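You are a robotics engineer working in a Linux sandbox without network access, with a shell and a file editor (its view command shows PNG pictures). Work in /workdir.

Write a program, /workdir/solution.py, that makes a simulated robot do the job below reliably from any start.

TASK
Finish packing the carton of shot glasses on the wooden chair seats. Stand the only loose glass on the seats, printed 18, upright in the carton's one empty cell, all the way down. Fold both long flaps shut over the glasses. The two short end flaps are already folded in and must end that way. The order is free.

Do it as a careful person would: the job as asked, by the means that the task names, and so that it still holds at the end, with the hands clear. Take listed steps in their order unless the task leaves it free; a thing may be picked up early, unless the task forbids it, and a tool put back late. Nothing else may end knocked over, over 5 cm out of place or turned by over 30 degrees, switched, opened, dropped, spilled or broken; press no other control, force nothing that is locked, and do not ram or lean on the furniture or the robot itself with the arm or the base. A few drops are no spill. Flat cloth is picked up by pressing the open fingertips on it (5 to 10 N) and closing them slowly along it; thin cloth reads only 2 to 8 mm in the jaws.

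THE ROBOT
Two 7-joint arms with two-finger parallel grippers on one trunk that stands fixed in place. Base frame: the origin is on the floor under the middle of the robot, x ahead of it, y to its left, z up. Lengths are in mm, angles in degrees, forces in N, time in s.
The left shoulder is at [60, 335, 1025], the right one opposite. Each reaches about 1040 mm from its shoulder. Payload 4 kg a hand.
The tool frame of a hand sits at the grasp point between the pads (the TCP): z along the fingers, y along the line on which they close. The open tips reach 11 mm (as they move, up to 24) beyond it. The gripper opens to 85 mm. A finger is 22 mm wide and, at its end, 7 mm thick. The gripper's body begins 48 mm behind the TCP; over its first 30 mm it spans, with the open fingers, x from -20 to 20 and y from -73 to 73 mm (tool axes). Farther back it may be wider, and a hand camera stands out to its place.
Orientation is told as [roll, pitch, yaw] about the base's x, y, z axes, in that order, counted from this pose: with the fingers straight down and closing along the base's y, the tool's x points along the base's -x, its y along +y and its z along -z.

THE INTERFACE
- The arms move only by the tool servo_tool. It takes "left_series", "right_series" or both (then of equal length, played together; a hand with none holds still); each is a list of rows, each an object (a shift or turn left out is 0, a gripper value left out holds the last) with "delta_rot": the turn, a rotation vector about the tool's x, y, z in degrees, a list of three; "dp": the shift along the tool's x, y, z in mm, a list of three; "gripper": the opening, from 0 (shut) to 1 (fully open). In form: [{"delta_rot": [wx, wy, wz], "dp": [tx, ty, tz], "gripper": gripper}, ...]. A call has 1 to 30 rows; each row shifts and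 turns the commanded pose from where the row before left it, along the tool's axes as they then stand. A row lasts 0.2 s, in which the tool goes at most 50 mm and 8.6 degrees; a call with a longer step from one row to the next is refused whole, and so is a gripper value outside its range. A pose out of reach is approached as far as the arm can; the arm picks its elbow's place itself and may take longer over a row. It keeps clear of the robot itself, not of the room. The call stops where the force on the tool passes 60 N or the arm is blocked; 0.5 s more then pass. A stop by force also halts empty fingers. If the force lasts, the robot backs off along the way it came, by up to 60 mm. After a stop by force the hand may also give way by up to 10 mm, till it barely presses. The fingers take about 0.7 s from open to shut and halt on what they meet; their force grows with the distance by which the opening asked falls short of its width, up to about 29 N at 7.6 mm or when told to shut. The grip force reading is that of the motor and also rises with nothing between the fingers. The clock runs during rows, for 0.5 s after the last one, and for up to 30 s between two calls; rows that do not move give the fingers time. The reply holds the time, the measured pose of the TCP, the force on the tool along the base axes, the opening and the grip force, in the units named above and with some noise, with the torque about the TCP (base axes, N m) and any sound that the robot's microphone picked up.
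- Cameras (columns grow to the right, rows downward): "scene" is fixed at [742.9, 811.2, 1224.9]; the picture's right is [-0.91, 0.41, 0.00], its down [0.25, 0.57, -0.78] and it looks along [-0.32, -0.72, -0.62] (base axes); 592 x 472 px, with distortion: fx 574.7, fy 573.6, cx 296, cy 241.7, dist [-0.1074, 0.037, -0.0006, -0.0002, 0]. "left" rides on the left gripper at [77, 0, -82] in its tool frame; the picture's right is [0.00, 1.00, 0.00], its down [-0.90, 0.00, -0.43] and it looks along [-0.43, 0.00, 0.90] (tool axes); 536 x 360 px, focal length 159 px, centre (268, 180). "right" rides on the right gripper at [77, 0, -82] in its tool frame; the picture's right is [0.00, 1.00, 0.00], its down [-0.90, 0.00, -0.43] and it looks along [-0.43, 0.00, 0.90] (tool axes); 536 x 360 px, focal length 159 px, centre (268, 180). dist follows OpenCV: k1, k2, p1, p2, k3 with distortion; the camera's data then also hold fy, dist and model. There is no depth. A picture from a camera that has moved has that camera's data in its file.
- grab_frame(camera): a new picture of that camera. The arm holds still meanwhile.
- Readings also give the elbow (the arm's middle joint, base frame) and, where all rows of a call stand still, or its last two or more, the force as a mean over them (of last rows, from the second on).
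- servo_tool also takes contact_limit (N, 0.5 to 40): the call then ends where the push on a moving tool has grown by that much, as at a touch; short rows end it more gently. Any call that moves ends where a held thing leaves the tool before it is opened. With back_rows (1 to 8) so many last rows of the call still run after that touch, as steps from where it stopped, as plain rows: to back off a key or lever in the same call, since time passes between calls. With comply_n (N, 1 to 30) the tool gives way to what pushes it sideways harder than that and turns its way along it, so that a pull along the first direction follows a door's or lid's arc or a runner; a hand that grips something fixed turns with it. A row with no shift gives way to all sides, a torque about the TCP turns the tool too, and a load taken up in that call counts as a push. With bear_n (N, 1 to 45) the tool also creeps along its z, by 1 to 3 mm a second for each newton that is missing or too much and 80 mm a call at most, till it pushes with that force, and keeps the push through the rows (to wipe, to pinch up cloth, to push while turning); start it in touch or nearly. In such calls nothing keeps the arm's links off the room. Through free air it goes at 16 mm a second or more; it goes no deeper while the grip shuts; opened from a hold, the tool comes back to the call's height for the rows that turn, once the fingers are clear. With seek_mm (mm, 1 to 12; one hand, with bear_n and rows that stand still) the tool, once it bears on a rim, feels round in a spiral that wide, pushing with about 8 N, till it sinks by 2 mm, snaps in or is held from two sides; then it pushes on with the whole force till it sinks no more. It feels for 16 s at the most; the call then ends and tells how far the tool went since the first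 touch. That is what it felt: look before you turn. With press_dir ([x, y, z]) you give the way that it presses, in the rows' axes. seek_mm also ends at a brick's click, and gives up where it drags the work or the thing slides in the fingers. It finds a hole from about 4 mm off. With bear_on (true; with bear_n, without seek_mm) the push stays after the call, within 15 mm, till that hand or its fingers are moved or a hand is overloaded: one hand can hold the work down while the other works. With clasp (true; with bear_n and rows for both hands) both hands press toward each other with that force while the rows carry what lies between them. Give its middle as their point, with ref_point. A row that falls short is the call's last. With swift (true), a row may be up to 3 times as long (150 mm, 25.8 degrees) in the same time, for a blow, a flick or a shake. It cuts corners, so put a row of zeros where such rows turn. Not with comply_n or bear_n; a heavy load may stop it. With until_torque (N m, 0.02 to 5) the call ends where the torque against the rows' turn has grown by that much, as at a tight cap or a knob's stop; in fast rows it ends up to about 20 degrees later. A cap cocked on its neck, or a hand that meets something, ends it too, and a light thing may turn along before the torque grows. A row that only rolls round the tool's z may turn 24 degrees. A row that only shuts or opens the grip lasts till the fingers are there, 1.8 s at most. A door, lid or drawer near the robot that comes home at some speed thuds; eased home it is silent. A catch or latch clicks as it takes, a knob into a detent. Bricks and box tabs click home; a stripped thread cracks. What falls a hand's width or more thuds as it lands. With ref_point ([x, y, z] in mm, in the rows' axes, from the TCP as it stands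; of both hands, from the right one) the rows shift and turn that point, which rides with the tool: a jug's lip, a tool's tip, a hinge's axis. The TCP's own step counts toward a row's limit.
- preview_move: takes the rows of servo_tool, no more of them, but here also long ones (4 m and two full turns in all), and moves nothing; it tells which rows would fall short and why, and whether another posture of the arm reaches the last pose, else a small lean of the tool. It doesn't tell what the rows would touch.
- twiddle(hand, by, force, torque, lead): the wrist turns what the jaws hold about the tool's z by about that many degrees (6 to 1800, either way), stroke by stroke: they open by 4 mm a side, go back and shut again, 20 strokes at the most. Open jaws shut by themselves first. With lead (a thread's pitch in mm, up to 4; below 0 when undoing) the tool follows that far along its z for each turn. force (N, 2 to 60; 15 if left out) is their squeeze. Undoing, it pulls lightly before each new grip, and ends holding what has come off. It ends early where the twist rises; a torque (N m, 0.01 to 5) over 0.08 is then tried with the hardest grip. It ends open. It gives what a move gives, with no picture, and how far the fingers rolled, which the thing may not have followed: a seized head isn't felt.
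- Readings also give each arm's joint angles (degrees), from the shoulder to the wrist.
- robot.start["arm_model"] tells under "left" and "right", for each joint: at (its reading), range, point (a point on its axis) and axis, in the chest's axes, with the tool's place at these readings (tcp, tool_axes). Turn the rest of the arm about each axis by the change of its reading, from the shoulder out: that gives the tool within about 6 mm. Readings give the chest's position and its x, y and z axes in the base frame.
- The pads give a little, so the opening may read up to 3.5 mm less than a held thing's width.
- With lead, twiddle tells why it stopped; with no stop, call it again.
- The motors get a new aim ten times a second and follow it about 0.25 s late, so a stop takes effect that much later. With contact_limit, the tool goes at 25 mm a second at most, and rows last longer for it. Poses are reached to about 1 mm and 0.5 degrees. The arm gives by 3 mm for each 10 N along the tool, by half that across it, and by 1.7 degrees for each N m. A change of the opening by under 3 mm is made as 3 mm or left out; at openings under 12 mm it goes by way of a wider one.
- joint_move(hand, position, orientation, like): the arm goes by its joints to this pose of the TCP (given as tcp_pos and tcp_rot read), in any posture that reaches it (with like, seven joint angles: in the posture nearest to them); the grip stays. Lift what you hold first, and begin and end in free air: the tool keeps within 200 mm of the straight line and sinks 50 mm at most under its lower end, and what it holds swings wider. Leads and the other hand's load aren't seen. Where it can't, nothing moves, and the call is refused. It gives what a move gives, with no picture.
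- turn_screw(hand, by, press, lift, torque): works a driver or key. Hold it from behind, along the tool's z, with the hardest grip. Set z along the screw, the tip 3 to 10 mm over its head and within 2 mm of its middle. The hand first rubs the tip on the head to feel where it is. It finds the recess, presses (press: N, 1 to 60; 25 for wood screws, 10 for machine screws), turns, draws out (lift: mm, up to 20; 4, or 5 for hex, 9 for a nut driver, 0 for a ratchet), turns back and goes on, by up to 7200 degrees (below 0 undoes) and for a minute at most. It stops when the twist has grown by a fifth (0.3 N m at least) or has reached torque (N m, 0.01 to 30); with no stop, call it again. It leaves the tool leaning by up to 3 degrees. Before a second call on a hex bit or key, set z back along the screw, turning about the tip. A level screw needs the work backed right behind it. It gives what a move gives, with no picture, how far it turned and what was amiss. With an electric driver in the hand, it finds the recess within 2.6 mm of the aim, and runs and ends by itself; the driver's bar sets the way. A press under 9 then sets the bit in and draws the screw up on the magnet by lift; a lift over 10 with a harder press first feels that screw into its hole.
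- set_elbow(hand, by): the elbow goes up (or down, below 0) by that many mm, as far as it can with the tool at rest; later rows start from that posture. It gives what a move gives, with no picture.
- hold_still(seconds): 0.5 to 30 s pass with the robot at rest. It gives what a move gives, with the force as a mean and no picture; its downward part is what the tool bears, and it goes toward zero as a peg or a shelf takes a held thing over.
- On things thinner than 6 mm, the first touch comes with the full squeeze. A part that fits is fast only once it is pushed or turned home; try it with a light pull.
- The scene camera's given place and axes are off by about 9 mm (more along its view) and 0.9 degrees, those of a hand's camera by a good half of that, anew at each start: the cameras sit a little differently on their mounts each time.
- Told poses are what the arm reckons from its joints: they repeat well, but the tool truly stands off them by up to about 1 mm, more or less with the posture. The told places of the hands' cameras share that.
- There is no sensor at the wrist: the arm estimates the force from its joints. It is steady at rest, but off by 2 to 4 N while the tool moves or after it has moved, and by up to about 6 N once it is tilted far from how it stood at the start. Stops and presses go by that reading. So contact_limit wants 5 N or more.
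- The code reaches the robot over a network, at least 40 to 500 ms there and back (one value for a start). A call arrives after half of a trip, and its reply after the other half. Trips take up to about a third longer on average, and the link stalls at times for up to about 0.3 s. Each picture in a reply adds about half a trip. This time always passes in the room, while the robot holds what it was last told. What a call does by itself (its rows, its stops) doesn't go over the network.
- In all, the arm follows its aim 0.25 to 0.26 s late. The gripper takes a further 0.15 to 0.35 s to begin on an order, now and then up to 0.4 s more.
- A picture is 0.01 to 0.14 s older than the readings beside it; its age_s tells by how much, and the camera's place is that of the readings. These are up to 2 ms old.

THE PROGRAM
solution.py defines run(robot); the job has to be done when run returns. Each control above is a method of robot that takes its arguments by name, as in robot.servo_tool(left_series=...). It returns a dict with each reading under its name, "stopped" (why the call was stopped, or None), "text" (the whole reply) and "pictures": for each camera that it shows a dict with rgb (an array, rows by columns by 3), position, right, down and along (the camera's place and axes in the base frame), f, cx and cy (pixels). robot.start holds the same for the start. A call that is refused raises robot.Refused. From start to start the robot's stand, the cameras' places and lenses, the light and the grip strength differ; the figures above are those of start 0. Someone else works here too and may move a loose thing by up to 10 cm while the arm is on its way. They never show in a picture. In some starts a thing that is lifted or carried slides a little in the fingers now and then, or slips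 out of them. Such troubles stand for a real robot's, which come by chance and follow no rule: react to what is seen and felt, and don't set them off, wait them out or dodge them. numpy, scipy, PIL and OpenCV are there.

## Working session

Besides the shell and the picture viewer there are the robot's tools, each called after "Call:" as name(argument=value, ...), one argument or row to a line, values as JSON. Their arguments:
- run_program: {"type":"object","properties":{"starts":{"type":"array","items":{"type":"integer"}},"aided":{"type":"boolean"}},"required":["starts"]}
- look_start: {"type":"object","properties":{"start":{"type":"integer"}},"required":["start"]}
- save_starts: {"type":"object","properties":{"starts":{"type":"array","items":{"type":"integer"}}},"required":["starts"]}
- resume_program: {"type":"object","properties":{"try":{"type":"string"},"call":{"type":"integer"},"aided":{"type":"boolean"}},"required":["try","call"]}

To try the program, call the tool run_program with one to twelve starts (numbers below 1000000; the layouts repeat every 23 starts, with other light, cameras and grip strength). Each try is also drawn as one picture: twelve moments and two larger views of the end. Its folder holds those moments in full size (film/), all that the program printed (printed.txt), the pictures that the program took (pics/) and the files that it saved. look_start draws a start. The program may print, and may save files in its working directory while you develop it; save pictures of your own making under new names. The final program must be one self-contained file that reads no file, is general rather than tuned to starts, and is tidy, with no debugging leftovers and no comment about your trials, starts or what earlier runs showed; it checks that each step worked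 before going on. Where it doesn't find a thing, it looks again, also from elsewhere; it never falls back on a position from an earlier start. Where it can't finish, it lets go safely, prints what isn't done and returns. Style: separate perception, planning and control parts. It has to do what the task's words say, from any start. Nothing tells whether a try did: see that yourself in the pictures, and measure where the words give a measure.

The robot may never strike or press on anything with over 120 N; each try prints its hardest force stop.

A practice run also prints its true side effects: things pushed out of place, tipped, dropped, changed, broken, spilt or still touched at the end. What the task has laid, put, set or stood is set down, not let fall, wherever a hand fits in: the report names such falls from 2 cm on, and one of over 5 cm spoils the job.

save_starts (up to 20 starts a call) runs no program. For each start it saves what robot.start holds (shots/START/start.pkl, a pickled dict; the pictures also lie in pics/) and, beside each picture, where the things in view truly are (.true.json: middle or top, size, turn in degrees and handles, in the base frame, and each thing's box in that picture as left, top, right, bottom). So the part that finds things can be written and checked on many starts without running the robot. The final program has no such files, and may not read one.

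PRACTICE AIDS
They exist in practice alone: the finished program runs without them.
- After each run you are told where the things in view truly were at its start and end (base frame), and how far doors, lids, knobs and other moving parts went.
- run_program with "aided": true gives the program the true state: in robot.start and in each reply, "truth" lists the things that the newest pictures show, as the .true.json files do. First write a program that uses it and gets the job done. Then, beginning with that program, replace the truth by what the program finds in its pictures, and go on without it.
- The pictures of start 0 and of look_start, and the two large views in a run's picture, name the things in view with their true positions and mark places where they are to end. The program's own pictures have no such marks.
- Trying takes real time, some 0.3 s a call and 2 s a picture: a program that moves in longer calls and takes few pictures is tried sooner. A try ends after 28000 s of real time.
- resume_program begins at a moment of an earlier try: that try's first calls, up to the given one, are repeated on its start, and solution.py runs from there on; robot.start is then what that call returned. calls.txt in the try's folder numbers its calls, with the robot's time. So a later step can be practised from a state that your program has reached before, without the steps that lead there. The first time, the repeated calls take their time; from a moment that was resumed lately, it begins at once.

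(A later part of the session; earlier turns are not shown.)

View /workdir/v/c48.png

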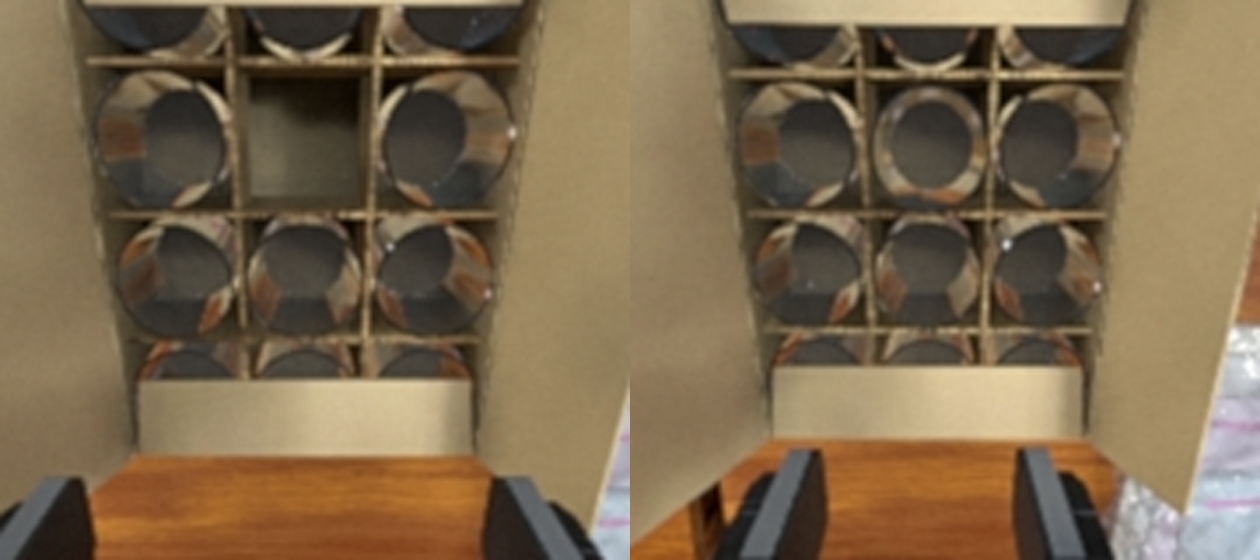

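```bash
cd /workdir && cp solution.py dev_v5/final_036.py; md5sum solution.py
```

```text
68b01da978ca91cd849d9e1c5f357a66  solution.py
```

Call:
run_program(
  starts=[157,258,359,460,561,662,763,864,965,1066,1167,1268],
)

```text
start 157: the program ran to its end; ended at 107 s after 55 calls; force stops 0; side effects: none; picture: runs/037_start157/film.png
truly, at the start (base frame, mm): glass middle [490.0, -200.0, 413.0], turned -180.0 degrees; carton B second row middle cell top [512.0, 120.0, 385.0], turned 180.0 degrees; carton b wide flap middle [540.0, 18.0, 499.0], turned to 112.0 degrees (shut 0.0, open 170.0); carton b narrow flap middle [540.0, 216.0, 483.0], turned to 112.0 degrees (shut 0.0, open 170.0); ring light head middle [652.0, -335.0, 813.0], turned to 0.0 degrees (shut -55.0, open 8.0); right wooden chair middle [660.0, -239.0, 495.0], turned 178.0 degrees; ring light middle [678.0, -308.0, 556.0], turned 180.0 degrees; carton b near dust flap middle [449.0, 120.0, 450.0], turned to -0.0 degrees (shut 0.0, open 125.0); glass middle [458.0, 175.0, 416.0], turned 120.0 degrees; ring light power button middle [634.0, -322.0, 406.0], slid to -0.0 (shut 0.0, open 2.0); glass middle [513.0, 175.0, 416.0], turned 37.0 degrees; glass middle [568.0, 175.0, 416.0], turned -109.0 degrees; glass middle [458.0, 120.0, 416.0], turned -144.0 degrees; divider middle [540.0, 120.0, 413.0], turned -180.0 degrees; glass middle [568.0, 65.0, 416.0], turned -115.0 degrees; carton b far dust flap middle [631.0, 120.0, 450.0], turned to -0.0 degrees (shut 0.0, open 125.0)
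truly, at the end (base frame, mm): glass middle [512.0, 122.0, 416.0], turned 135.0 degrees; carton B second row middle cell top [513.0, 120.0, 385.0], turned 180.0 degrees; carton b wide flap middle [540.0, 87.0, 452.0], turned to -0.0 degrees (shut 0.0, open 170.0); carton b narrow flap middle [540.0, 171.0, 452.0], turned to -0.0 degrees (shut 0.0, open 170.0); ring light head middle [652.0, -335.0, 813.0], turned to 0.0 degrees (shut -55.0, open 8.0); carton b near dust flap middle [449.0, 120.0, 450.0], turned to -0.0 degrees (shut 0.0, open 125.0); glass middle [458.0, 175.0, 416.0], turned 120.0 degrees; glass middle [458.0, 65.0, 416.0], turned -18.0 degrees; glass middle [513.0, 175.0, 416.0], turned 37.0 degrees; glass middle [513.0, 65.0, 416.0], turned -173.0 degrees; glass middle [568.0, 175.0, 416.0], turned -109.0 degrees; glass middle [568.0, 65.0, 416.0], turned -115.0 degrees; right wooden chair middle [660.0, -239.0, 495.0], turned 178.0 degrees; smallest bag pack middle [733.0, 325.0, 438.0]; glass middle [458.0, 120.0, 416.0], turned -144.0 degrees; ring light middle [678.0, -308.0, 556.0], turned 180.0 degrees
truly, parts that move: carton b wide flap turns from 0 (shut) to 170 (open) degrees: 112 at the start, -0 to 112 on the way, -0 at the end; carton b narrow flap turns from 0 (shut) to 170 (open) degrees: 112 at the start, -0 to 112 on the way, -0 at the end; ring light head turns from -55 (shut) to 8 (open) degrees: 0 at the start, 0 to 0 on the way, 0 at the end; carton b near dust flap turns from 0 (shut) to 125 (open) degrees: -0 at the start, -0 to -0 on the way, -0 at the end; ring light power button slides from 0 (shut) to 2 (open) mm: -0 at the start, -0 to -0 on the way, -0 at the end; carton b far dust flap turns from 0 (shut) to 125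 (open) degrees: -0 at the start, -0 to -0 on the way, -0 at the end
Done: the glass stands in its cell and both long flaps are shut.

start 258: the program ran to its end; ended at 103 s after 55 calls; force stops 0; side effects: none; picture: runs/037_start258/film.png
truly, at the start (base frame, mm): glass middle [490.0, -200.0, 413.0], turned -180.0 degrees; carton B second row middle cell top [512.0, 120.0, 385.0], turned 180.0 degrees; carton b wide flap middle [540.0, 18.0, 499.0], turned to 112.0 degrees (shut 0.0, open 170.0); carton b narrow flap middle [540.0, 216.0, 483.0], turned to 112.0 degrees (shut 0.0, open 170.0); ring light head middle [652.0, -335.0, 813.0], turned to 0.0 degrees (shut -55.0, open 8.0); carton b near dust flap middle [449.0, 120.0, 450.0], turned to -0.0 degrees (shut 0.0, open 125.0); glass middle [458.0, 175.0, 416.0], turned 120.0 degrees; glass middle [513.0, 175.0, 416.0], turned 37.0 degrees; glass middle [568.0, 175.0, 416.0], turned -109.0 degrees; ring light middle [678.0, -308.0, 556.0], turned 180.0 degrees; right wooden chair middle [660.0, -239.0, 495.0], turned 178.0 degrees; carton b far dust flap middle [631.0, 120.0, 450.0], turned to -0.0 degrees (shut 0.0, open 125.0); glass middle [458.0, 120.0, 416.0], turned -144.0 degrees; divider middle [540.0, 120.0, 413.0], turned -180.0 degrees; glass middle [568.0, 120.0, 416.0], turned -118.0 degrees; carton middle [540.0, 120.0, 416.0], turned 180.0 degrees
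truly, at the end (base frame, mm): glass middle [513.0, 121.0, 416.0], turned 135.0 degrees; carton B second row middle cell top [513.0, 120.0, 385.0], turned 180.0 degrees; carton b wide flap middle [540.0, 87.0, 452.0], turned to -0.0 degrees (shut 0.0, open 170.0); carton b narrow flap middle [540.0, 171.0, 452.0], turned to -0.0 degrees (shut 0.0, open 170.0); ring light head middle [652.0, -335.0, 813.0], turned to 0.0 degrees (shut -55.0, open 8.0); carton b near dust flap middle [449.0, 120.0, 450.0], turned to -0.0 degrees (shut 0.0, open 125.0); glass middle [458.0, 65.0, 416.0], turned -18.0 degrees; glass middle [458.0, 175.0, 416.0], turned 120.0 degrees; glass middle [513.0, 65.0, 416.0], turned -173.0 degrees; glass middle [513.0, 175.0, 416.0], turned 37.0 degrees; glass middle [568.0, 65.0, 416.0], turned -115.0 degrees; glass middle [568.0, 175.0, 416.0], turned -109.0 degrees; right wooden chair middle [660.0, -239.0, 495.0], turned 178.0 degrees; smallest bag pack middle [733.0, 325.0, 438.0]; glass middle [458.0, 120.0, 416.0], turned -144.0 degrees; glass middle [623.0, 65.0, 416.0], turned -33.0 degrees
truly, parts that move: carton b wide flap turns from 0 (shut) to 170 (open) degrees: 112 at the start, -0 to 112 on the way, -0 at the end; carton b narrow flap turns from 0 (shut) to 170 (open) degrees: 112 at the start, -0 to 112 on the way, -0 at the end; ring light head turns from -55 (shut) to 8 (open) degrees: 0 at the start, 0 to 0 on the way, 0 at the end; carton b near dust flap turns from 0 (shut) to 125 (open) degrees: -0 at the start, -0 to -0 on the way, -0 at the end; carton b far dust flap turns from 0 (shut) to 125 (open) degrees: -0 at the start, -0 to -0 on the way, -0 at the end; ring light power button slides from 0 (shut) to 2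 (open) mm: -0 at the start, -0 to -0 on the way, -0 at the end
Done: the glass stands in its cell and both long flaps are shut.

start 359: the program ran to its end; ended at 104 s after 56 calls; force stops 0; side effects: none; picture: runs/037_start359/film.png
truly, at the start (base frame, mm): glass middle [440.0, -200.0, 413.0], turned 180.0 degrees; carton B second row middle cell top [463.0, 120.0, 385.0], turned 180.0 degrees; carton b wide flap middle [490.0, 18.0, 499.0], turned to 112.0 degrees (shut 0.0, open 170.0); carton b narrow flap middle [490.0, 216.0, 483.0], turned to 112.0 degrees (shut 0.0, open 170.0); ring light head middle [602.0, -335.0, 813.0], turned to 0.0 degrees (shut -55.0, open 8.0); smallest bag pack middle [683.0, 325.0, 438.0]; short bag pack middle [670.0, 320.0, 422.0], turned -94.0 degrees; right wooden chair middle [610.0, -239.0, 495.0], turned 178.0 degrees; medium bag pack middle [660.0, 317.0, 406.0], turned -88.0 degrees; ring light middle [628.0, -309.0, 556.0], turned 180.0 degrees; long bag pack middle [656.0, 315.0, 390.0], turned -92.0 degrees; left wooden chair middle [628.0, 184.0, 495.0], turned 178.0 degrees; glass middle [573.0, 175.0, 416.0], turned 33.0 degrees; glass middle [518.0, 175.0, 416.0], turned -109.0 degrees; carton b far dust flap middle [581.0, 120.0, 450.0], turned to -0.0 degrees (shut 0.0, open 125.0); glass middle [463.0, 175.0, 416.0], turned 37.0 degrees
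truly, at the end (base frame, mm): glass middle [463.0, 121.0, 416.0], turned 135.0 degrees; carton B second row middle cell top [463.0, 120.0, 385.0], turned 180.0 degrees; carton b wide flap middle [490.0, 86.0, 452.0], turned to -0.0 degrees (shut 0.0, open 170.0); carton b narrow flap middle [490.0, 170.0, 452.0], turned to -0.0 degrees (shut 0.0, open 170.0); ring light head middle [602.0, -335.0, 813.0], turned to 0.0 degrees (shut -55.0, open 8.0); carton b near dust flap middle [399.0, 120.0, 450.0], turned to -0.0 degrees (shut 0.0, open 125.0); glass middle [408.0, 65.0, 416.0], turned -18.0 degrees; glass middle [408.0, 175.0, 416.0], turned 120.0 degrees; glass middle [463.0, 65.0, 416.0], turned -173.0 degrees; glass middle [463.0, 175.0, 416.0], turned 37.0 degrees; glass middle [518.0, 175.0, 416.0], turned -109.0 degrees; glass middle [518.0, 65.0, 416.0], turned -115.0 degrees; right wooden chair middle [610.0, -239.0, 495.0], turned 178.0 degrees; smallest bag pack middle [683.0, 325.0, 438.0]; glass middle [408.0, 120.0, 416.0], turned -144.0 degrees; short bag pack middle [670.0, 320.0, 422.0], turned -94.0 degrees
truly, parts that move: carton b wide flap turns from 0 (shut) to 170 (open) degrees: 112 at the start, -0 to 112 on the way, -0 at the end; carton b narrow flap turns from 0 (shut) to 170 (open) degrees: 112 at the start, -0 to 112 on the way, -0 at the end; ring light head turns from -55 (shut) to 8 (open) degrees: 0 at the start, 0 to 0 on the way, 0 at the end; carton b far dust flap turns from 0 (shut) to 125 (open) degrees: -0 at the start, -0 to -0 on the way, -0 at the end; ring light power button slides from 0 (shut) to 2 (open) mm: -0 at the start, -0 to -0 on the way, -0 at the end; carton b near dust flap turns from 0 (shut) to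 125 (open) degrees: -0 at the start, -0 to -0 on the way, -0 at the end
Done: the glass stands in its cell and both long flaps are shut.

start 460: the program ran to its end; ended at 90 s after 55 calls; force stops 0; side effects: none; picture: runs/037_start460/film.png
truly, at the start (base frame, mm): glass middle [490.0, -250.0, 413.0], turned 180.0 degrees; carton B second row middle cell top [513.0, 70.0, 385.0], turned 180.0 degrees; carton b wide flap middle [540.0, -32.0, 499.0], turned to 112.0 degrees (shut 0.0, open 170.0); carton b narrow flap middle [540.0, 166.0, 483.0], turned to 112.0 degrees (shut 0.0, open 170.0); glass middle [513.0, 15.0, 416.0], turned -173.0 degrees; glass middle [568.0, 15.0, 416.0], turned -115.0 degrees; glass middle [458.0, 15.0, 416.0], turned -18.0 degrees; carton b near dust flap middle [449.0, 70.0, 450.0], turned to -0.0 degrees (shut 0.0, open 125.0); glass middle [623.0, 15.0, 416.0], turned -33.0 degrees; carton b far dust flap middle [631.0, 70.0, 450.0], turned to -0.0 degrees (shut 0.0, open 125.0); right wooden chair middle [660.0, -289.0, 495.0], turned 178.0 degrees; divider middle [540.0, 70.0, 413.0], turned 180.0 degrees; glass middle [568.0, 70.0, 416.0], turned -118.0 degrees; carton middle [540.0, 70.0, 416.0], turned 180.0 degrees; glass middle [458.0, 70.0, 416.0], turned -144.0 degrees; glass middle [623.0, 70.0, 416.0], turned 96.0 degrees
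truly, at the end (base frame, mm): glass middle [513.0, 71.0, 416.0], turned 135.0 degrees; carton B second row middle cell top [513.0, 70.0, 385.0], turned 180.0 degrees; carton b wide flap middle [540.0, 36.0, 452.0], turned to -0.0 degrees (shut 0.0, open 170.0); carton b narrow flap middle [540.0, 120.0, 452.0], turned to -0.0 degrees (shut 0.0, open 170.0); ring light head middle [652.0, -385.0, 813.0], turned to 0.0 degrees (shut -55.0, open 8.0); carton b near dust flap middle [449.0, 70.0, 450.0], turned to -0.0 degrees (shut 0.0, open 125.0); glass middle [458.0, 125.0, 416.0], turned 120.0 degrees; glass middle [458.0, 15.0, 416.0], turned -18.0 degrees; glass middle [715.0, 600.0, 781.0], turned -73.0 degrees; glass middle [513.0, 125.0, 416.0], turned 37.0 degrees; glass middle [513.0, 15.0, 416.0], turned -173.0 degrees; glass middle [568.0, 15.0, 416.0], turned -115.0 degrees; glass middle [568.0, 125.0, 416.0], turned -109.0 degrees; right wooden chair middle [660.0, -289.0, 495.0], turned 178.0 degrees; glass middle [458.0, 70.0, 416.0], turned -144.0 degrees; smallest bag pack middle [733.0, 275.0, 438.0]
truly, parts that move: carton b wide flap turns from 0 (shut) to 170 (open) degrees: 112 at the start, -0 to 112 on the way, -0 at the end; carton b narrow flap turns from 0 (shut) to 170 (open) degrees: 112 at the start, -0 to 112 on the way, -0 at the end; carton b near dust flap turns from 0 (shut) to 125 (open) degrees: -0 at the start, -0 to -0 on the way, -0 at the end; carton b far dust flap turns from 0 (shut) to 125 (open) degrees: -0 at the start, -0 to -0 on the way, -0 at the end; ring light head turns from -55 (shut) to 8 (open) degrees: 0 at the start, 0 to 0 on the way, 0 at the end
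Done: the glass stands in its cell and both long flaps are shut.

start 561: the program ran to its end; ended at 99 s after 55 calls; force stops 0; side effects: none; picture: runs/037_start561/film.png
truly, at the start (base frame, mm): glass middle [490.0, -250.0, 413.0], turned 180.0 degrees; carton B second row middle cell top [513.0, 70.0, 385.0], turned 180.0 degrees; carton b wide flap middle [540.0, -32.0, 499.0], turned to 112.0 degrees (shut 0.0, open 170.0); carton b narrow flap middle [540.0, 166.0, 483.0], turned to 112.0 degrees (shut 0.0, open 170.0); ring light head middle [652.0, -385.0, 813.0], turned to 0.0 degrees (shut -55.0, open 8.0); right wooden chair middle [660.0, -289.0, 495.0], turned 178.0 degrees; glass middle [513.0, 15.0, 416.0], turned -173.0 degrees; glass middle [568.0, 15.0, 416.0], turned -115.0 degrees; glass middle [458.0, 15.0, 416.0], turned -18.0 degrees; carton b near dust flap middle [449.0, 70.0, 450.0], turned to -0.0 degrees (shut 0.0, open 125.0); ring light middle [678.0, -359.0, 556.0], turned 180.0 degrees; glass middle [458.0, 125.0, 416.0], turned 120.0 degrees; glass middle [513.0, 125.0, 416.0], turned 37.0 degrees; glass middle [623.0, 15.0, 416.0], turned -33.0 degrees; carton b far dust flap middle [631.0, 70.0, 450.0], turned to -0.0 degrees (shut 0.0, open 125.0); ring light power button middle [634.0, -372.0, 406.0], slid to -0.0 (shut 0.0, open 2.0)
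truly, at the end (base frame, mm): glass middle [512.0, 71.0, 416.0], turned 135.0 degrees; carton B second row middle cell top [513.0, 70.0, 385.0], turned 180.0 degrees; carton b wide flap middle [540.0, 36.0, 452.0], turned to -0.0 degrees (shut 0.0, open 170.0); carton b narrow flap middle [540.0, 120.0, 452.0], turned to -0.0 degrees (shut 0.0, open 170.0); ring light head middle [652.0, -385.0, 813.0], turned to 0.0 degrees (shut -55.0, open 8.0); carton b near dust flap middle [449.0, 70.0, 450.0], turned to -0.0 degrees (shut 0.0, open 125.0); glass middle [458.0, 125.0, 416.0], turned 120.0 degrees; glass middle [458.0, 15.0, 416.0], turned -18.0 degrees; glass middle [513.0, 125.0, 416.0], turned 37.0 degrees; glass middle [513.0, 15.0, 416.0], turned -173.0 degrees; glass middle [568.0, 125.0, 416.0], turned -109.0 degrees; glass middle [568.0, 15.0, 416.0], turned -115.0 degrees; right wooden chair middle [660.0, -289.0, 495.0], turned 178.0 degrees; glass middle [458.0, 70.0, 416.0], turned -144.0 degrees; smallest bag pack middle [733.0, 275.0, 438.0]; ring light middle [678.0, -359.0, 556.0], turned 180.0 degrees
truly, parts that move: carton b wide flap turns from 0 (shut) to 170 (open) degrees: 112 at the start, -0 to 112 on the way, -0 at the end; carton b narrow flap turns from 0 (shut) to 170 (open) degrees: 112 at the start, -0 to 112 on the way, -0 at the end; ring light head turns from -55 (shut) to 8 (open) degrees: 0 at the start, 0 to 0 on the way, 0 at the end; carton b near dust flap turns from 0 (shut) to 125 (open) degrees: -0 at the start, -0 to -0 on the way, -0 at the end; carton b far dust flap turns from 0 (shut) to 125 (open) degrees: -0 at the start, -0 to -0 on the way, -0 at the end; ring light power button slides from 0 (shut) to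 2 (open) mm: -0 at the start, -0 to -0 on the way, -0 at the end
Done: the glass stands in its cell and both long flaps are shut.

start 662: the program ran to its end; ended at 116 s after 55 calls; force stops 0; side effects: none; picture: runs/037_start662/film.png
truly, at the start (base frame, mm): glass middle [490.0, -200.0, 413.0], turned 180.0 degrees; carton B second row middle cell top [513.0, 120.0, 385.0], turned 180.0 degrees; carton b wide flap middle [540.0, 18.0, 499.0], turned to 112.0 degrees (shut 0.0, open 170.0); carton b narrow flap middle [540.0, 216.0, 483.0], turned to 112.0 degrees (shut 0.0, open 170.0); carton b near dust flap middle [449.0, 120.0, 450.0], turned to -0.0 degrees (shut 0.0, open 125.0); glass middle [458.0, 175.0, 416.0], turned 120.0 degrees; glass middle [513.0, 175.0, 416.0], turned 37.0 degrees; ring light head middle [652.0, -335.0, 813.0], turned to 0.0 degrees (shut -55.0, open 8.0); glass middle [513.0, 65.0, 416.0], turned -173.0 degrees; glass middle [568.0, 65.0, 416.0], turned -115.0 degrees; glass middle [568.0, 175.0, 416.0], turned -109.0 degrees; glass middle [458.0, 120.0, 416.0], turned -144.0 degrees; glass middle [458.0, 65.0, 416.0], turned -18.0 degrees; divider middle [540.0, 120.0, 413.0], turned 180.0 degrees; carton b far dust flap middle [631.0, 120.0, 450.0], turned to -0.0 degrees (shut 0.0, open 125.0); glass middle [623.0, 65.0, 416.0], turned -33.0 degrees
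truly, at the end (base frame, mm): glass middle [511.0, 122.0, 416.0], turned 135.0 degrees; carton B second row middle cell top [513.0, 120.0, 385.0], turned 180.0 degrees; carton b wide flap middle [540.0, 86.0, 452.0], turned to -0.0 degrees (shut 0.0, open 170.0); carton b narrow flap middle [540.0, 170.0, 452.0], turned to -0.0 degrees (shut 0.0, open 170.0); ring light head middle [652.0, -335.0, 813.0], turned to 0.0 degrees (shut -55.0, open 8.0); carton b near dust flap middle [449.0, 120.0, 450.0], turned to -0.0 degrees (shut 0.0, open 125.0); glass middle [458.0, 65.0, 416.0], turned -18.0 degrees; glass middle [458.0, 175.0, 416.0], turned 120.0 degrees; glass middle [513.0, 65.0, 416.0], turned -173.0 degrees; glass middle [513.0, 175.0, 416.0], turned 37.0 degrees; glass middle [568.0, 65.0, 416.0], turned -115.0 degrees; glass middle [568.0, 175.0, 416.0], turned -109.0 degrees; right wooden chair middle [660.0, -239.0, 495.0], turned 178.0 degrees; glass middle [458.0, 120.0, 416.0], turned -144.0 degrees; smallest bag pack middle [733.0, 325.0, 438.0]; ring light middle [678.0, -309.0, 556.0], turned 180.0 degrees
truly, parts that move: carton b wide flap turns from 0 (shut) to 170 (open) degrees: 112 at the start, -0 to 112 on the way, -0 at the end; carton b narrow flap turns from 0 (shut) to 170 (open) degrees: 112 at the start, -0 to 112 on the way, -0 at the end; carton b near dust flap turns from 0 (shut) to 125 (open) degrees: -0 at the start, -0 to -0 on the way, -0 at the end; ring light head turns from -55 (shut) to 8 (open) degrees: 0 at the start, 0 to 0 on the way, 0 at the end; carton b far dust flap turns from 0 (shut) to 125 (open) degrees: -0 at the start, -0 to -0 on the way, -0 at the end; ring light power button slides from 0 (shut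) to 2 (open) mm: -0 at the start, -0 to -0 on the way, -0 at the end
Done: the glass stands in its cell and both long flaps are shut.

start 763: the program ran to its end; ended at 91 s after 55 calls; force stops 0; side effects: none; picture: runs/037_start763/film.png
truly, at the start (base frame, mm): glass middle [440.0, -200.0, 413.0], turned 180.0 degrees; carton B second row middle cell top [463.0, 120.0, 385.0], turned 180.0 degrees; carton b wide flap middle [490.0, 18.0, 499.0], turned to 112.0 degrees (shut 0.0, open 170.0); carton b narrow flap middle [490.0, 216.0, 483.0], turned to 112.0 degrees (shut 0.0, open 170.0); ring light head middle [602.0, -335.0, 813.0], turned to 0.0 degrees (shut -55.0, open 8.0); glass middle [665.0, 650.0, 781.0], turned -73.0 degrees; right wooden chair middle [610.0, -239.0, 495.0], turned 178.0 degrees; smallest bag pack middle [683.0, 325.0, 438.0]; ring light middle [628.0, -309.0, 556.0], turned 180.0 degrees; short bag pack middle [670.0, 320.0, 422.0], turned -94.0 degrees; glass middle [518.0, 65.0, 416.0], turned -115.0 degrees; carton b far dust flap middle [581.0, 120.0, 450.0], turned to -0.0 degrees (shut 0.0, open 125.0); glass middle [573.0, 65.0, 416.0], turned -33.0 degrees; medium bag pack middle [660.0, 317.0, 406.0], turned -88.0 degrees; glass middle [463.0, 65.0, 416.0], turned -173.0 degrees; long bag pack middle [656.0, 315.0, 390.0], turned -92.0 degrees
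truly, at the end (base frame, mm): glass middle [462.0, 121.0, 416.0], turned 135.0 degrees; carton B second row middle cell top [463.0, 120.0, 385.0], turned 180.0 degrees; carton b wide flap middle [490.0, 86.0, 452.0], turned to -0.0 degrees (shut 0.0, open 170.0); carton b narrow flap middle [490.0, 170.0, 452.0], turned to -0.0 degrees (shut 0.0, open 170.0); ring light head middle [602.0, -335.0, 813.0], turned to 0.0 degrees (shut -55.0, open 8.0); carton b near dust flap middle [399.0, 120.0, 450.0], turned to -0.0 degrees (shut 0.0, open 125.0); glass middle [408.0, 175.0, 416.0], turned 120.0 degrees; glass middle [665.0, 650.0, 781.0], turned -73.0 degrees; glass middle [408.0, 65.0, 416.0], turned -18.0 degrees; glass middle [463.0, 175.0, 416.0], turned 37.0 degrees; glass middle [463.0, 65.0, 416.0], turned -173.0 degrees; glass middle [518.0, 175.0, 416.0], turned -109.0 degrees; glass middle [518.0, 65.0, 416.0], turned -115.0 degrees; right wooden chair middle [610.0, -239.0, 495.0], turned 178.0 degrees; glass middle [408.0, 120.0, 416.0], turned -144.0 degrees; smallest bag pack middle [683.0, 325.0, 438.0]
truly, parts that move: carton b wide flap turns from 0 (shut) to 170 (open) degrees: 112 at the start, -0 to 112 on the way, -0 at the end; carton b narrow flap turns from 0 (shut) to 170 (open) degrees: 112 at the start, -0 to 112 on the way, -0 at the end; ring light head turns from -55 (shut) to 8 (open) degrees: 0 at the start, 0 to 0 on the way, 0 at the end; carton b far dust flap turns from 0 (shut) to 125 (open) degrees: -0 at the start, -0 to -0 on the way, -0 at the end; carton b near dust flap turns from 0 (shut) to 125 (open) degrees: -0 at the start, -0 to -0 on the way, -0 at the end; ring light power button slides from 0 (shut) to 2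 (open) mm: -0 at the start, -0 to -0 on the way, -0 at the end
Done: the glass stands in its cell and both long flaps are shut.

start 864: the program ran to its end; ended at 100 s after 56 calls; force stops 0; side effects: none; picture: runs/037_start864/film.png
truly, at the start (base frame, mm): glass middle [490.0, -200.0, 413.0], turned 180.0 degrees; carton B second row middle cell top [513.0, 120.0, 385.0], turned 180.0 degrees; carton b wide flap middle [540.0, 18.0, 499.0], turned to 112.0 degrees (shut 0.0, open 170.0); carton b narrow flap middle [540.0, 216.0, 483.0], turned to 112.0 degrees (shut 0.0, open 170.0); ring light head middle [652.0, -335.0, 813.0], turned to 0.0 degrees (shut -55.0, open 8.0); glass middle [645.0, 650.0, 781.0], turned -85.0 degrees; glass middle [715.0, 650.0, 781.0], turned -73.0 degrees; ring light middle [678.0, -309.0, 556.0], turned 180.0 degrees; right wooden chair middle [660.0, -239.0, 495.0], turned 178.0 degrees; ring light power button middle [634.0, -322.0, 406.0], slid to -0.0 (shut 0.0, open 2.0); smallest bag pack middle [733.0, 325.0, 438.0]; short bag pack middle [720.0, 320.0, 422.0], turned -94.0 degrees; glass middle [568.0, 65.0, 416.0], turned -115.0 degrees; medium bag pack middle [710.0, 317.0, 406.0], turned -88.0 degrees; glass middle [513.0, 65.0, 416.0], turned -173.0 degrees; glass middle [623.0, 65.0, 416.0], turned -33.0 degrees
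truly, at the end (base frame, mm): carton B second row middle cell top [513.0, 120.0, 385.0], turned 180.0 degrees; carton b wide flap middle [540.0, 86.0, 452.0], turned to -0.0 degrees (shut 0.0, open 170.0); carton b narrow flap middle [540.0, 170.0, 452.0], turned to -0.0 degrees (shut 0.0, open 170.0); ring light head middle [652.0, -335.0, 813.0], turned to 0.0 degrees (shut -55.0, open 8.0); glass middle [645.0, 650.0, 781.0], turned -85.0 degrees; glass middle [715.0, 650.0, 781.0], turned -73.0 degrees; carton b near dust flap middle [449.0, 120.0, 450.0], turned to -0.0 degrees (shut 0.0, open 125.0); glass middle [458.0, 65.0, 416.0], turned -18.0 degrees; glass middle [458.0, 175.0, 416.0], turned 120.0 degrees; glass middle [513.0, 175.0, 416.0], turned 37.0 degrees; glass middle [513.0, 65.0, 416.0], turned -173.0 degrees; glass middle [568.0, 175.0, 416.0], turned -109.0 degrees; glass middle [568.0, 65.0, 416.0], turned -115.0 degrees; right wooden chair middle [660.0, -239.0, 495.0], turned 178.0 degrees; smallest bag pack middle [733.0, 325.0, 438.0]; glass middle [458.0, 120.0, 416.0], turned -144.0 degrees
truly, parts that move: carton b wide flap turns from 0 (shut) to 170 (open) degrees: 112 at the start, -0 to 112 on the way, -0 at the end; carton b narrow flap turns from 0 (shut) to 170 (open) degrees: 112 at the start, -0 to 112 on the way, -0 at the end; ring light head turns from -55 (shut) to 8 (open) degrees: 0 at the start, 0 to 0 on the way, 0 at the end; ring light power button slides from 0 (shut) to 2 (open) mm: -0 at the start, -0 to -0 on the way, -0 at the end; carton b near dust flap turns from 0 (shut) to 125 (open) degrees: -0 at the start, -0 to -0 on the way, -0 at the end; carton b far dust flap turns from 0 (shut) to 125 (open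) degrees: -0 at the start, -0 to -0 on the way, -0 at the end
Done: the glass stands in its cell and both long flaps are shut.

start 965: the program ran to its end; ended at 113 s after 66 calls; force stops 0; side effects: none; picture: runs/037_start965/film.png
truly, at the start (base frame, mm): glass middle [490.0, -200.0, 413.0], turned 180.0 degrees; carton B second row middle cell top [513.0, 120.0, 385.0], turned 180.0 degrees; carton b wide flap middle [540.0, 18.0, 499.0], turned to 112.0 degrees (shut 0.0, open 170.0); carton b narrow flap middle [540.0, 216.0, 483.0], turned to 112.0 degrees (shut 0.0, open 170.0); right wooden chair middle [660.0, -239.0, 495.0], turned 178.0 degrees; ring light middle [678.0, -309.0, 556.0], turned 180.0 degrees; ring light power button middle [634.0, -322.0, 406.0], slid to -0.0 (shut 0.0, open 2.0); glass middle [513.0, 65.0, 416.0], turned -173.0 degrees; glass middle [568.0, 65.0, 416.0], turned -115.0 degrees; glass middle [458.0, 65.0, 416.0], turned -18.0 degrees; glass middle [623.0, 65.0, 416.0], turned -33.0 degrees; glass middle [513.0, 175.0, 416.0], turned 37.0 degrees; glass middle [458.0, 175.0, 416.0], turned 120.0 degrees; carton b near dust flap middle [449.0, 120.0, 450.0], turned to -0.0 degrees (shut 0.0, open 125.0); smallest bag pack middle [733.0, 325.0, 438.0]; glass middle [568.0, 175.0, 416.0], turned -109.0 degrees
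truly, at the end (base frame, mm): glass middle [513.0, 122.0, 416.0], turned 146.0 degrees; carton b wide flap middle [540.0, 86.0, 452.0], turned to -0.0 degrees (shut 0.0, open 170.0); carton b narrow flap middle [540.0, 170.0, 452.0], turned to -0.0 degrees (shut 0.0, open 170.0); ring light head middle [652.0, -335.0, 813.0], turned to 0.1 degrees (shut -55.0, open 8.0); carton b near dust flap middle [449.0, 120.0, 450.0], turned to -0.0 degrees (shut 0.0, open 125.0); glass middle [458.0, 65.0, 416.0], turned -18.0 degrees; glass middle [458.0, 175.0, 416.0], turned 120.0 degrees; glass middle [513.0, 65.0, 416.0], turned -173.0 degrees; glass middle [513.0, 175.0, 416.0], turned 37.0 degrees; glass middle [568.0, 65.0, 416.0], turned -115.0 degrees; glass middle [568.0, 175.0, 416.0], turned -109.0 degrees; right wooden chair middle [660.0, -239.0, 495.0], turned 178.0 degrees; glass middle [458.0, 120.0, 416.0], turned -144.0 degrees; smallest bag pack middle [733.0, 325.0, 438.0]; ring light middle [678.0, -309.0, 556.0], turned 180.0 degrees; glass middle [623.0, 65.0, 416.0], turned -33.0 degrees
truly, parts that move: carton b wide flap turns from 0 (shut) to 170 (open) degrees: 112 at the start, -0 to 112 on the way, -0 at the end; carton b narrow flap turns from 0 (shut) to 170 (open) degrees: 112 at the start, -0 to 112 on the way, -0 at the end; ring light power button slides from 0 (shut) to 2 (open) mm: -0 at the start, -0 to -0 on the way, -0 at the end; carton b near dust flap turns from 0 (shut) to 125 (open) degrees: -0 at the start, -0 to -0 on the way, -0 at the end; carton b far dust flap turns from 0 (shut) to 125 (open) degrees: -0 at the start, -0 to -0 on the way, -0 at the end; ring light head turns from -55 (shut) to 8 (open) degrees: 0.1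 at the start, 0.1 to 0.1 on the way, 0.1 at the end
The glass slipped out (stopped in row 7 (right hand): the held thing left the tool; the commanded pose is now the measured one).
Done: the glass stands in its cell and both long flaps are shut.

start 1066: the program ran to its end; ended at 108 s after 55 calls; force stops 0; side effects: none; picture: runs/037_start1066/film.png
truly, at the start (base frame, mm): glass middle [490.0, -200.0, 413.0], turned 180.0 degrees; carton B second row middle cell top [513.0, 120.0, 385.0], turned 180.0 degrees; carton b wide flap middle [540.0, 18.0, 499.0], turned to 112.0 degrees (shut 0.0, open 170.0); carton b narrow flap middle [540.0, 216.0, 483.0], turned to 112.0 degrees (shut 0.0, open 170.0); ring light head middle [652.0, -335.0, 813.0], turned to 0.0 degrees (shut -55.0, open 8.0); glass middle [645.0, 650.0, 781.0], turned -85.0 degrees; glass middle [513.0, 65.0, 416.0], turned -173.0 degrees; glass middle [568.0, 65.0, 416.0], turned -115.0 degrees; carton b near dust flap middle [449.0, 120.0, 450.0], turned to -0.0 degrees (shut 0.0, open 125.0); carton b far dust flap middle [631.0, 120.0, 450.0], turned to -0.0 degrees (shut 0.0, open 125.0); right wooden chair middle [660.0, -239.0, 495.0], turned 178.0 degrees; glass middle [458.0, 65.0, 416.0], turned -18.0 degrees; glass middle [623.0, 65.0, 416.0], turned -33.0 degrees; divider middle [540.0, 120.0, 413.0], turned 180.0 degrees; glass middle [458.0, 175.0, 416.0], turned 120.0 degrees; glass middle [513.0, 175.0, 416.0], turned 37.0 degrees
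truly, at the end (base frame, mm): glass middle [512.0, 122.0, 416.0], turned 135.0 degrees; carton B second row middle cell top [513.0, 120.0, 385.0], turned 180.0 degrees; carton b wide flap middle [540.0, 86.0, 452.0], turned to -0.0 degrees (shut 0.0, open 170.0); carton b narrow flap middle [540.0, 170.0, 452.0], turned to -0.0 degrees (shut 0.0, open 170.0); ring light head middle [652.0, -335.0, 813.0], turned to 0.0 degrees (shut -55.0, open 8.0); glass middle [645.0, 650.0, 781.0], turned -85.0 degrees; carton b near dust flap middle [449.0, 120.0, 450.0], turned to -0.0 degrees (shut 0.0, open 125.0); glass middle [458.0, 175.0, 416.0], turned 120.0 degrees; glass middle [458.0, 65.0, 416.0], turned -18.0 degrees; glass middle [513.0, 175.0, 416.0], turned 37.0 degrees; glass middle [513.0, 65.0, 416.0], turned -173.0 degrees; glass middle [568.0, 175.0, 416.0], turned -109.0 degrees; glass middle [568.0, 65.0, 416.0], turned -115.0 degrees; right wooden chair middle [660.0, -239.0, 495.0], turned 178.0 degrees; smallest bag pack middle [733.0, 325.0, 438.0]; glass middle [458.0, 120.0, 416.0], turned -144.0 degrees
truly, parts that move: carton b wide flap turns from 0 (shut) to 170 (open) degrees: 112 at the start, -0 to 112 on the way, -0 at the end; carton b narrow flap turns from 0 (shut) to 170 (open) degrees: 112 at the start, -0 to 112 on the way, -0 at the end; ring light head turns from -55 (shut) to 8 (open) degrees: 0 at the start, 0 to 0 on the way, 0 at the end; carton b near dust flap turns from 0 (shut) to 125 (open) degrees: -0 at the start, -0 to -0 on the way, -0 at the end; carton b far dust flap turns from 0 (shut) to 125 (open) degrees: -0 at the start, -0 to -0 on the way, -0 at the end; ring light power button slides from 0 (shut) to 2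 (open) mm: -0 at the start, -0 to -0 on the way, -0 at the end
Done: the glass stands in its cell and both long flaps are shut.

start 1167: the program ran to its end; ended at 106 s after 56 calls; force stops 0; side effects: none; picture: runs/037_start1167/film.png
truly, at the start (base frame, mm): glass middle [490.0, -200.0, 413.0], turned -180.0 degrees; carton B second row middle cell top [512.0, 120.0, 385.0], turned 180.0 degrees; carton b wide flap middle [540.0, 18.0, 499.0], turned to 112.0 degrees (shut 0.0, open 170.0); carton b narrow flap middle [540.0, 216.0, 483.0], turned to 112.0 degrees (shut 0.0, open 170.0); ring light head middle [652.0, -335.0, 813.0], turned to 0.0 degrees (shut -55.0, open 8.0); glass middle [715.0, 650.0, 781.0], turned -73.0 degrees; right wooden chair middle [660.0, -239.0, 495.0], turned 178.0 degrees; ring light middle [678.0, -308.0, 556.0], turned 180.0 degrees; smallest bag pack middle [733.0, 325.0, 438.0]; short bag pack middle [720.0, 320.0, 422.0], turned -94.0 degrees; glass middle [568.0, 65.0, 416.0], turned -115.0 degrees; medium bag pack middle [710.0, 317.0, 406.0], turned -88.0 degrees; glass middle [513.0, 65.0, 416.0], turned -173.0 degrees; glass middle [623.0, 65.0, 416.0], turned -33.0 degrees; ring light power button middle [634.0, -322.0, 406.0], slid to -0.0 (shut 0.0, open 2.0); carton b far dust flap middle [631.0, 120.0, 450.0], turned to -0.0 degrees (shut 0.0, open 125.0)
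truly, at the end (base frame, mm): glass middle [514.0, 122.0, 416.0], turned 135.0 degrees; carton B second row middle cell top [513.0, 120.0, 385.0], turned 180.0 degrees; carton b wide flap middle [540.0, 87.0, 452.0], turned to -0.0 degrees (shut 0.0, open 170.0); carton b narrow flap middle [540.0, 171.0, 452.0], turned to -0.0 degrees (shut 0.0, open 170.0); ring light head middle [652.0, -335.0, 813.0], turned to 0.0 degrees (shut -55.0, open 8.0); carton b near dust flap middle [449.0, 120.0, 450.0], turned to -0.0 degrees (shut 0.0, open 125.0); glass middle [715.0, 650.0, 781.0], turned -73.0 degrees; glass middle [458.0, 65.0, 416.0], turned -18.0 degrees; glass middle [458.0, 175.0, 416.0], turned 120.0 degrees; glass middle [513.0, 65.0, 416.0], turned -173.0 degrees; glass middle [513.0, 175.0, 416.0], turned 37.0 degrees; glass middle [568.0, 65.0, 416.0], turned -115.0 degrees; glass middle [568.0, 175.0, 416.0], turned -109.0 degrees; right wooden chair middle [660.0, -239.0, 495.0], turned 178.0 degrees; smallest bag pack middle [733.0, 325.0, 438.0]; glass middle [458.0, 120.0, 416.0], turned -144.0 degrees
truly, parts that move: carton b wide flap turns from 0 (shut) to 170 (open) degrees: 112 at the start, -0 to 112 on the way, -0 at the end; carton b narrow flap turns from 0 (shut) to 170 (open) degrees: 112 at the start, -0 to 112 on the way, -0 at the end; ring light head turns from -55 (shut) to 8 (open) degrees: 0 at the start, 0 to 0 on the way, 0 at the end; ring light power button slides from 0 (shut) to 2 (open) mm: -0 at the start, -0 to -0 on the way, -0 at the end; carton b far dust flap turns from 0 (shut) to 125 (open) degrees: -0 at the start, -0 to -0 on the way, -0 at the end; carton b near dust flap turns from 0 (shut) to 125 (open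) degrees: -0 at the start, -0 to -0 on the way, -0 at the end
Done: the glass stands in its cell and both long flaps are shut.

start 1268: the program ran to its end; ended at 97 s after 57 calls; force stops 0; side effects: none; picture: runs/037_start1268/film.png
truly, at the start (base frame, mm): glass middle [490.0, -250.0, 413.0], turned 180.0 degrees; carton b wide flap middle [540.0, -32.0, 499.0], turned to 112.0 degrees (shut 0.0, open 170.0); carton b narrow flap middle [540.0, 166.0, 483.0], turned to 112.0 degrees (shut 0.0, open 170.0); ring light head middle [652.0, -385.0, 813.0], turned to 0.0 degrees (shut -55.0, open 8.0); glass middle [645.0, 600.0, 781.0], turned -85.0 degrees; glass middle [715.0, 600.0, 781.0], turned -73.0 degrees; ring light middle [678.0, -359.0, 556.0], turned 180.0 degrees; right wooden chair middle [660.0, -289.0, 495.0], turned 178.0 degrees; ring light power button middle [634.0, -372.0, 406.0], slid to -0.0 (shut 0.0, open 2.0); carton b near dust flap middle [449.0, 70.0, 450.0], turned to -0.0 degrees (shut 0.0, open 125.0); glass middle [513.0, 125.0, 416.0], turned 37.0 degrees; glass middle [458.0, 125.0, 416.0], turned 120.0 degrees; smallest bag pack middle [733.0, 275.0, 438.0]; glass middle [568.0, 125.0, 416.0], turned -109.0 degrees; glass middle [513.0, 15.0, 416.0], turned -173.0 degrees; glass middle [458.0, 15.0, 416.0], turned -18.0 degrees
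truly, at the end (base frame, mm): glass middle [513.0, 71.0, 416.0], turned 128.0 degrees; carton b wide flap middle [540.0, 36.0, 452.0], turned to -0.0 degrees (shut 0.0, open 170.0); carton b narrow flap middle [540.0, 120.0, 452.0], turned to -0.0 degrees (shut 0.0, open 170.0); ring light head middle [652.0, -385.0, 813.0], turned to 0.0 degrees (shut -55.0, open 8.0); glass middle [645.0, 600.0, 781.0], turned -85.0 degrees; carton b near dust flap middle [449.0, 70.0, 450.0], turned to -0.0 degrees (shut 0.0, open 125.0); glass middle [715.0, 600.0, 781.0], turned -73.0 degrees; glass middle [458.0, 15.0, 416.0], turned -18.0 degrees; glass middle [458.0, 125.0, 416.0], turned 120.0 degrees; glass middle [513.0, 15.0, 416.0], turned -173.0 degrees; glass middle [513.0, 125.0, 416.0], turned 37.0 degrees; glass middle [568.0, 125.0, 416.0], turned -109.0 degrees; glass middle [568.0, 15.0, 416.0], turned -115.0 degrees; right wooden chair middle [660.0, -289.0, 495.0], turned 178.0 degrees; smallest bag pack middle [733.0, 275.0, 438.0]; glass middle [458.0, 70.0, 416.0], turned -144.0 degrees
truly, parts that move: carton b wide flap turns from 0 (shut) to 170 (open) degrees: 112 at the start, -0 to 112 on the way, -0 at the end; carton b narrow flap turns from 0 (shut) to 170 (open) degrees: 112 at the start, -0 to 112 on the way, -0 at the end; ring light head turns from -55 (shut) to 8 (open) degrees: 0 at the start, 0 to 0 on the way, 0 at the end; ring light power button slides from 0 (shut) to 2 (open) mm: -0 at the start, -0 to -0 on the way, -0 at the end; carton b near dust flap turns from 0 (shut) to 125 (open) degrees: -0 at the start, -0 to -0 on the way, -0 at the end; carton b far dust flap turns from 0 (shut) to 125 (open) degrees: -0 at the start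, -0 to -0 on the way, -0 at the end
Done: the glass stands in its cell and both long flaps are shut.
```

```bash
cd /workdir && python3 - <<'EOF'
import cv2,numpy as np,glob
def crop(p): 
    im=cv2.imread(p); return cv2.resize(im[70:230,180:360],None,fx=2.2,fy=2.2,interpolation=cv2.INTER_CUBIC)
def pics(r): return sorted(glob.glob(f'runs/{r}/pics/*_right.png'))
a=pics('037_start864'); b=pics('036_start45'); c=pics('037_start965')
print([p.split('/')[-1][:3] for p in a],[p.split('/')[-1][:3] for p in b],[p.split('/')[-1][:3] for p in c])
cv2.imwrite('v/c48.png',np.hstack([crop(a[1]),crop(a[-3]),crop(b[10]),crop(c[10])]))
EOF
md5sum solution.py runs/037_start864/solution.py runs/036_start45/solution.py
```

```text
['000', '004', '006', '009', '011', '013', '016', '018', '022', '024', '030', '032', '046', '048', '066', '069'] ['000', '004', '006', '009', '011', '013', '016', '018', '022', '025', '028', '035', '037', '040', '045', '047', '059', '061', '079', '082'] ['000', '004', '006', '009', '011', '013', '016', '018', '022', '024', '032', '034', '036', '042', '044', '058', '060', '078', '081']
68b01da978ca91cd849d9e1c5f357a66  solution.py
68b01da978ca91cd849d9e1c5f357a66  runs/037_start864/solution.py
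68b01da978ca91cd849d9e1c5f357a66  runs/036_start45/solution.py
```

View /workdir/v/c48.png

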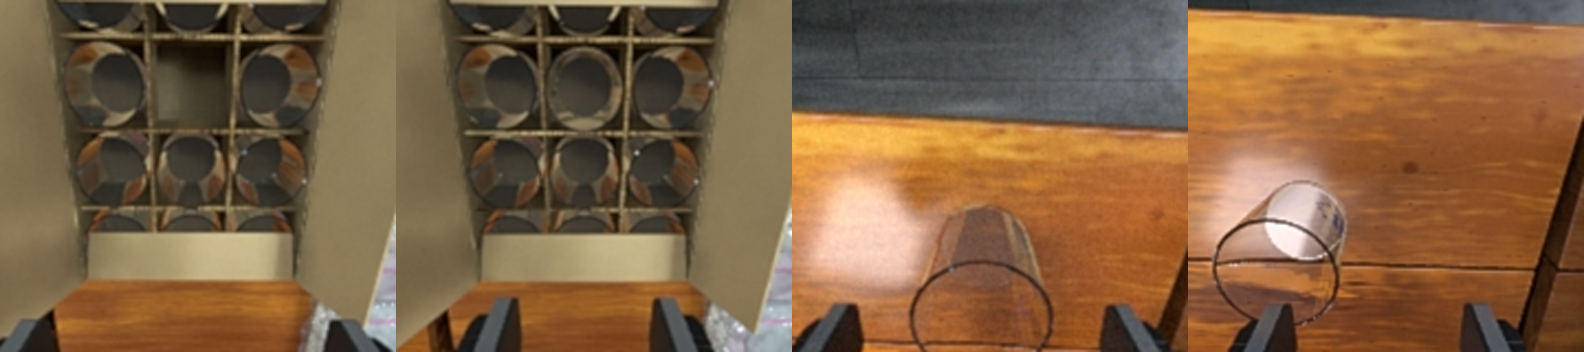

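View /workdir/runs/036_start45/pics/035_right.png

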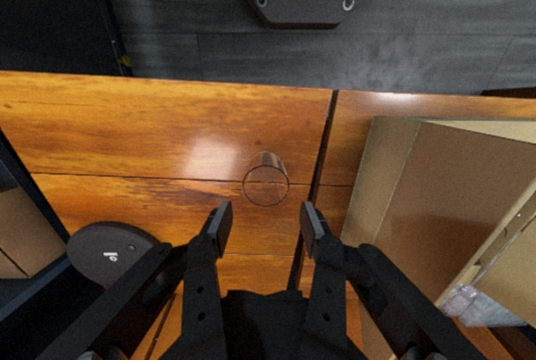

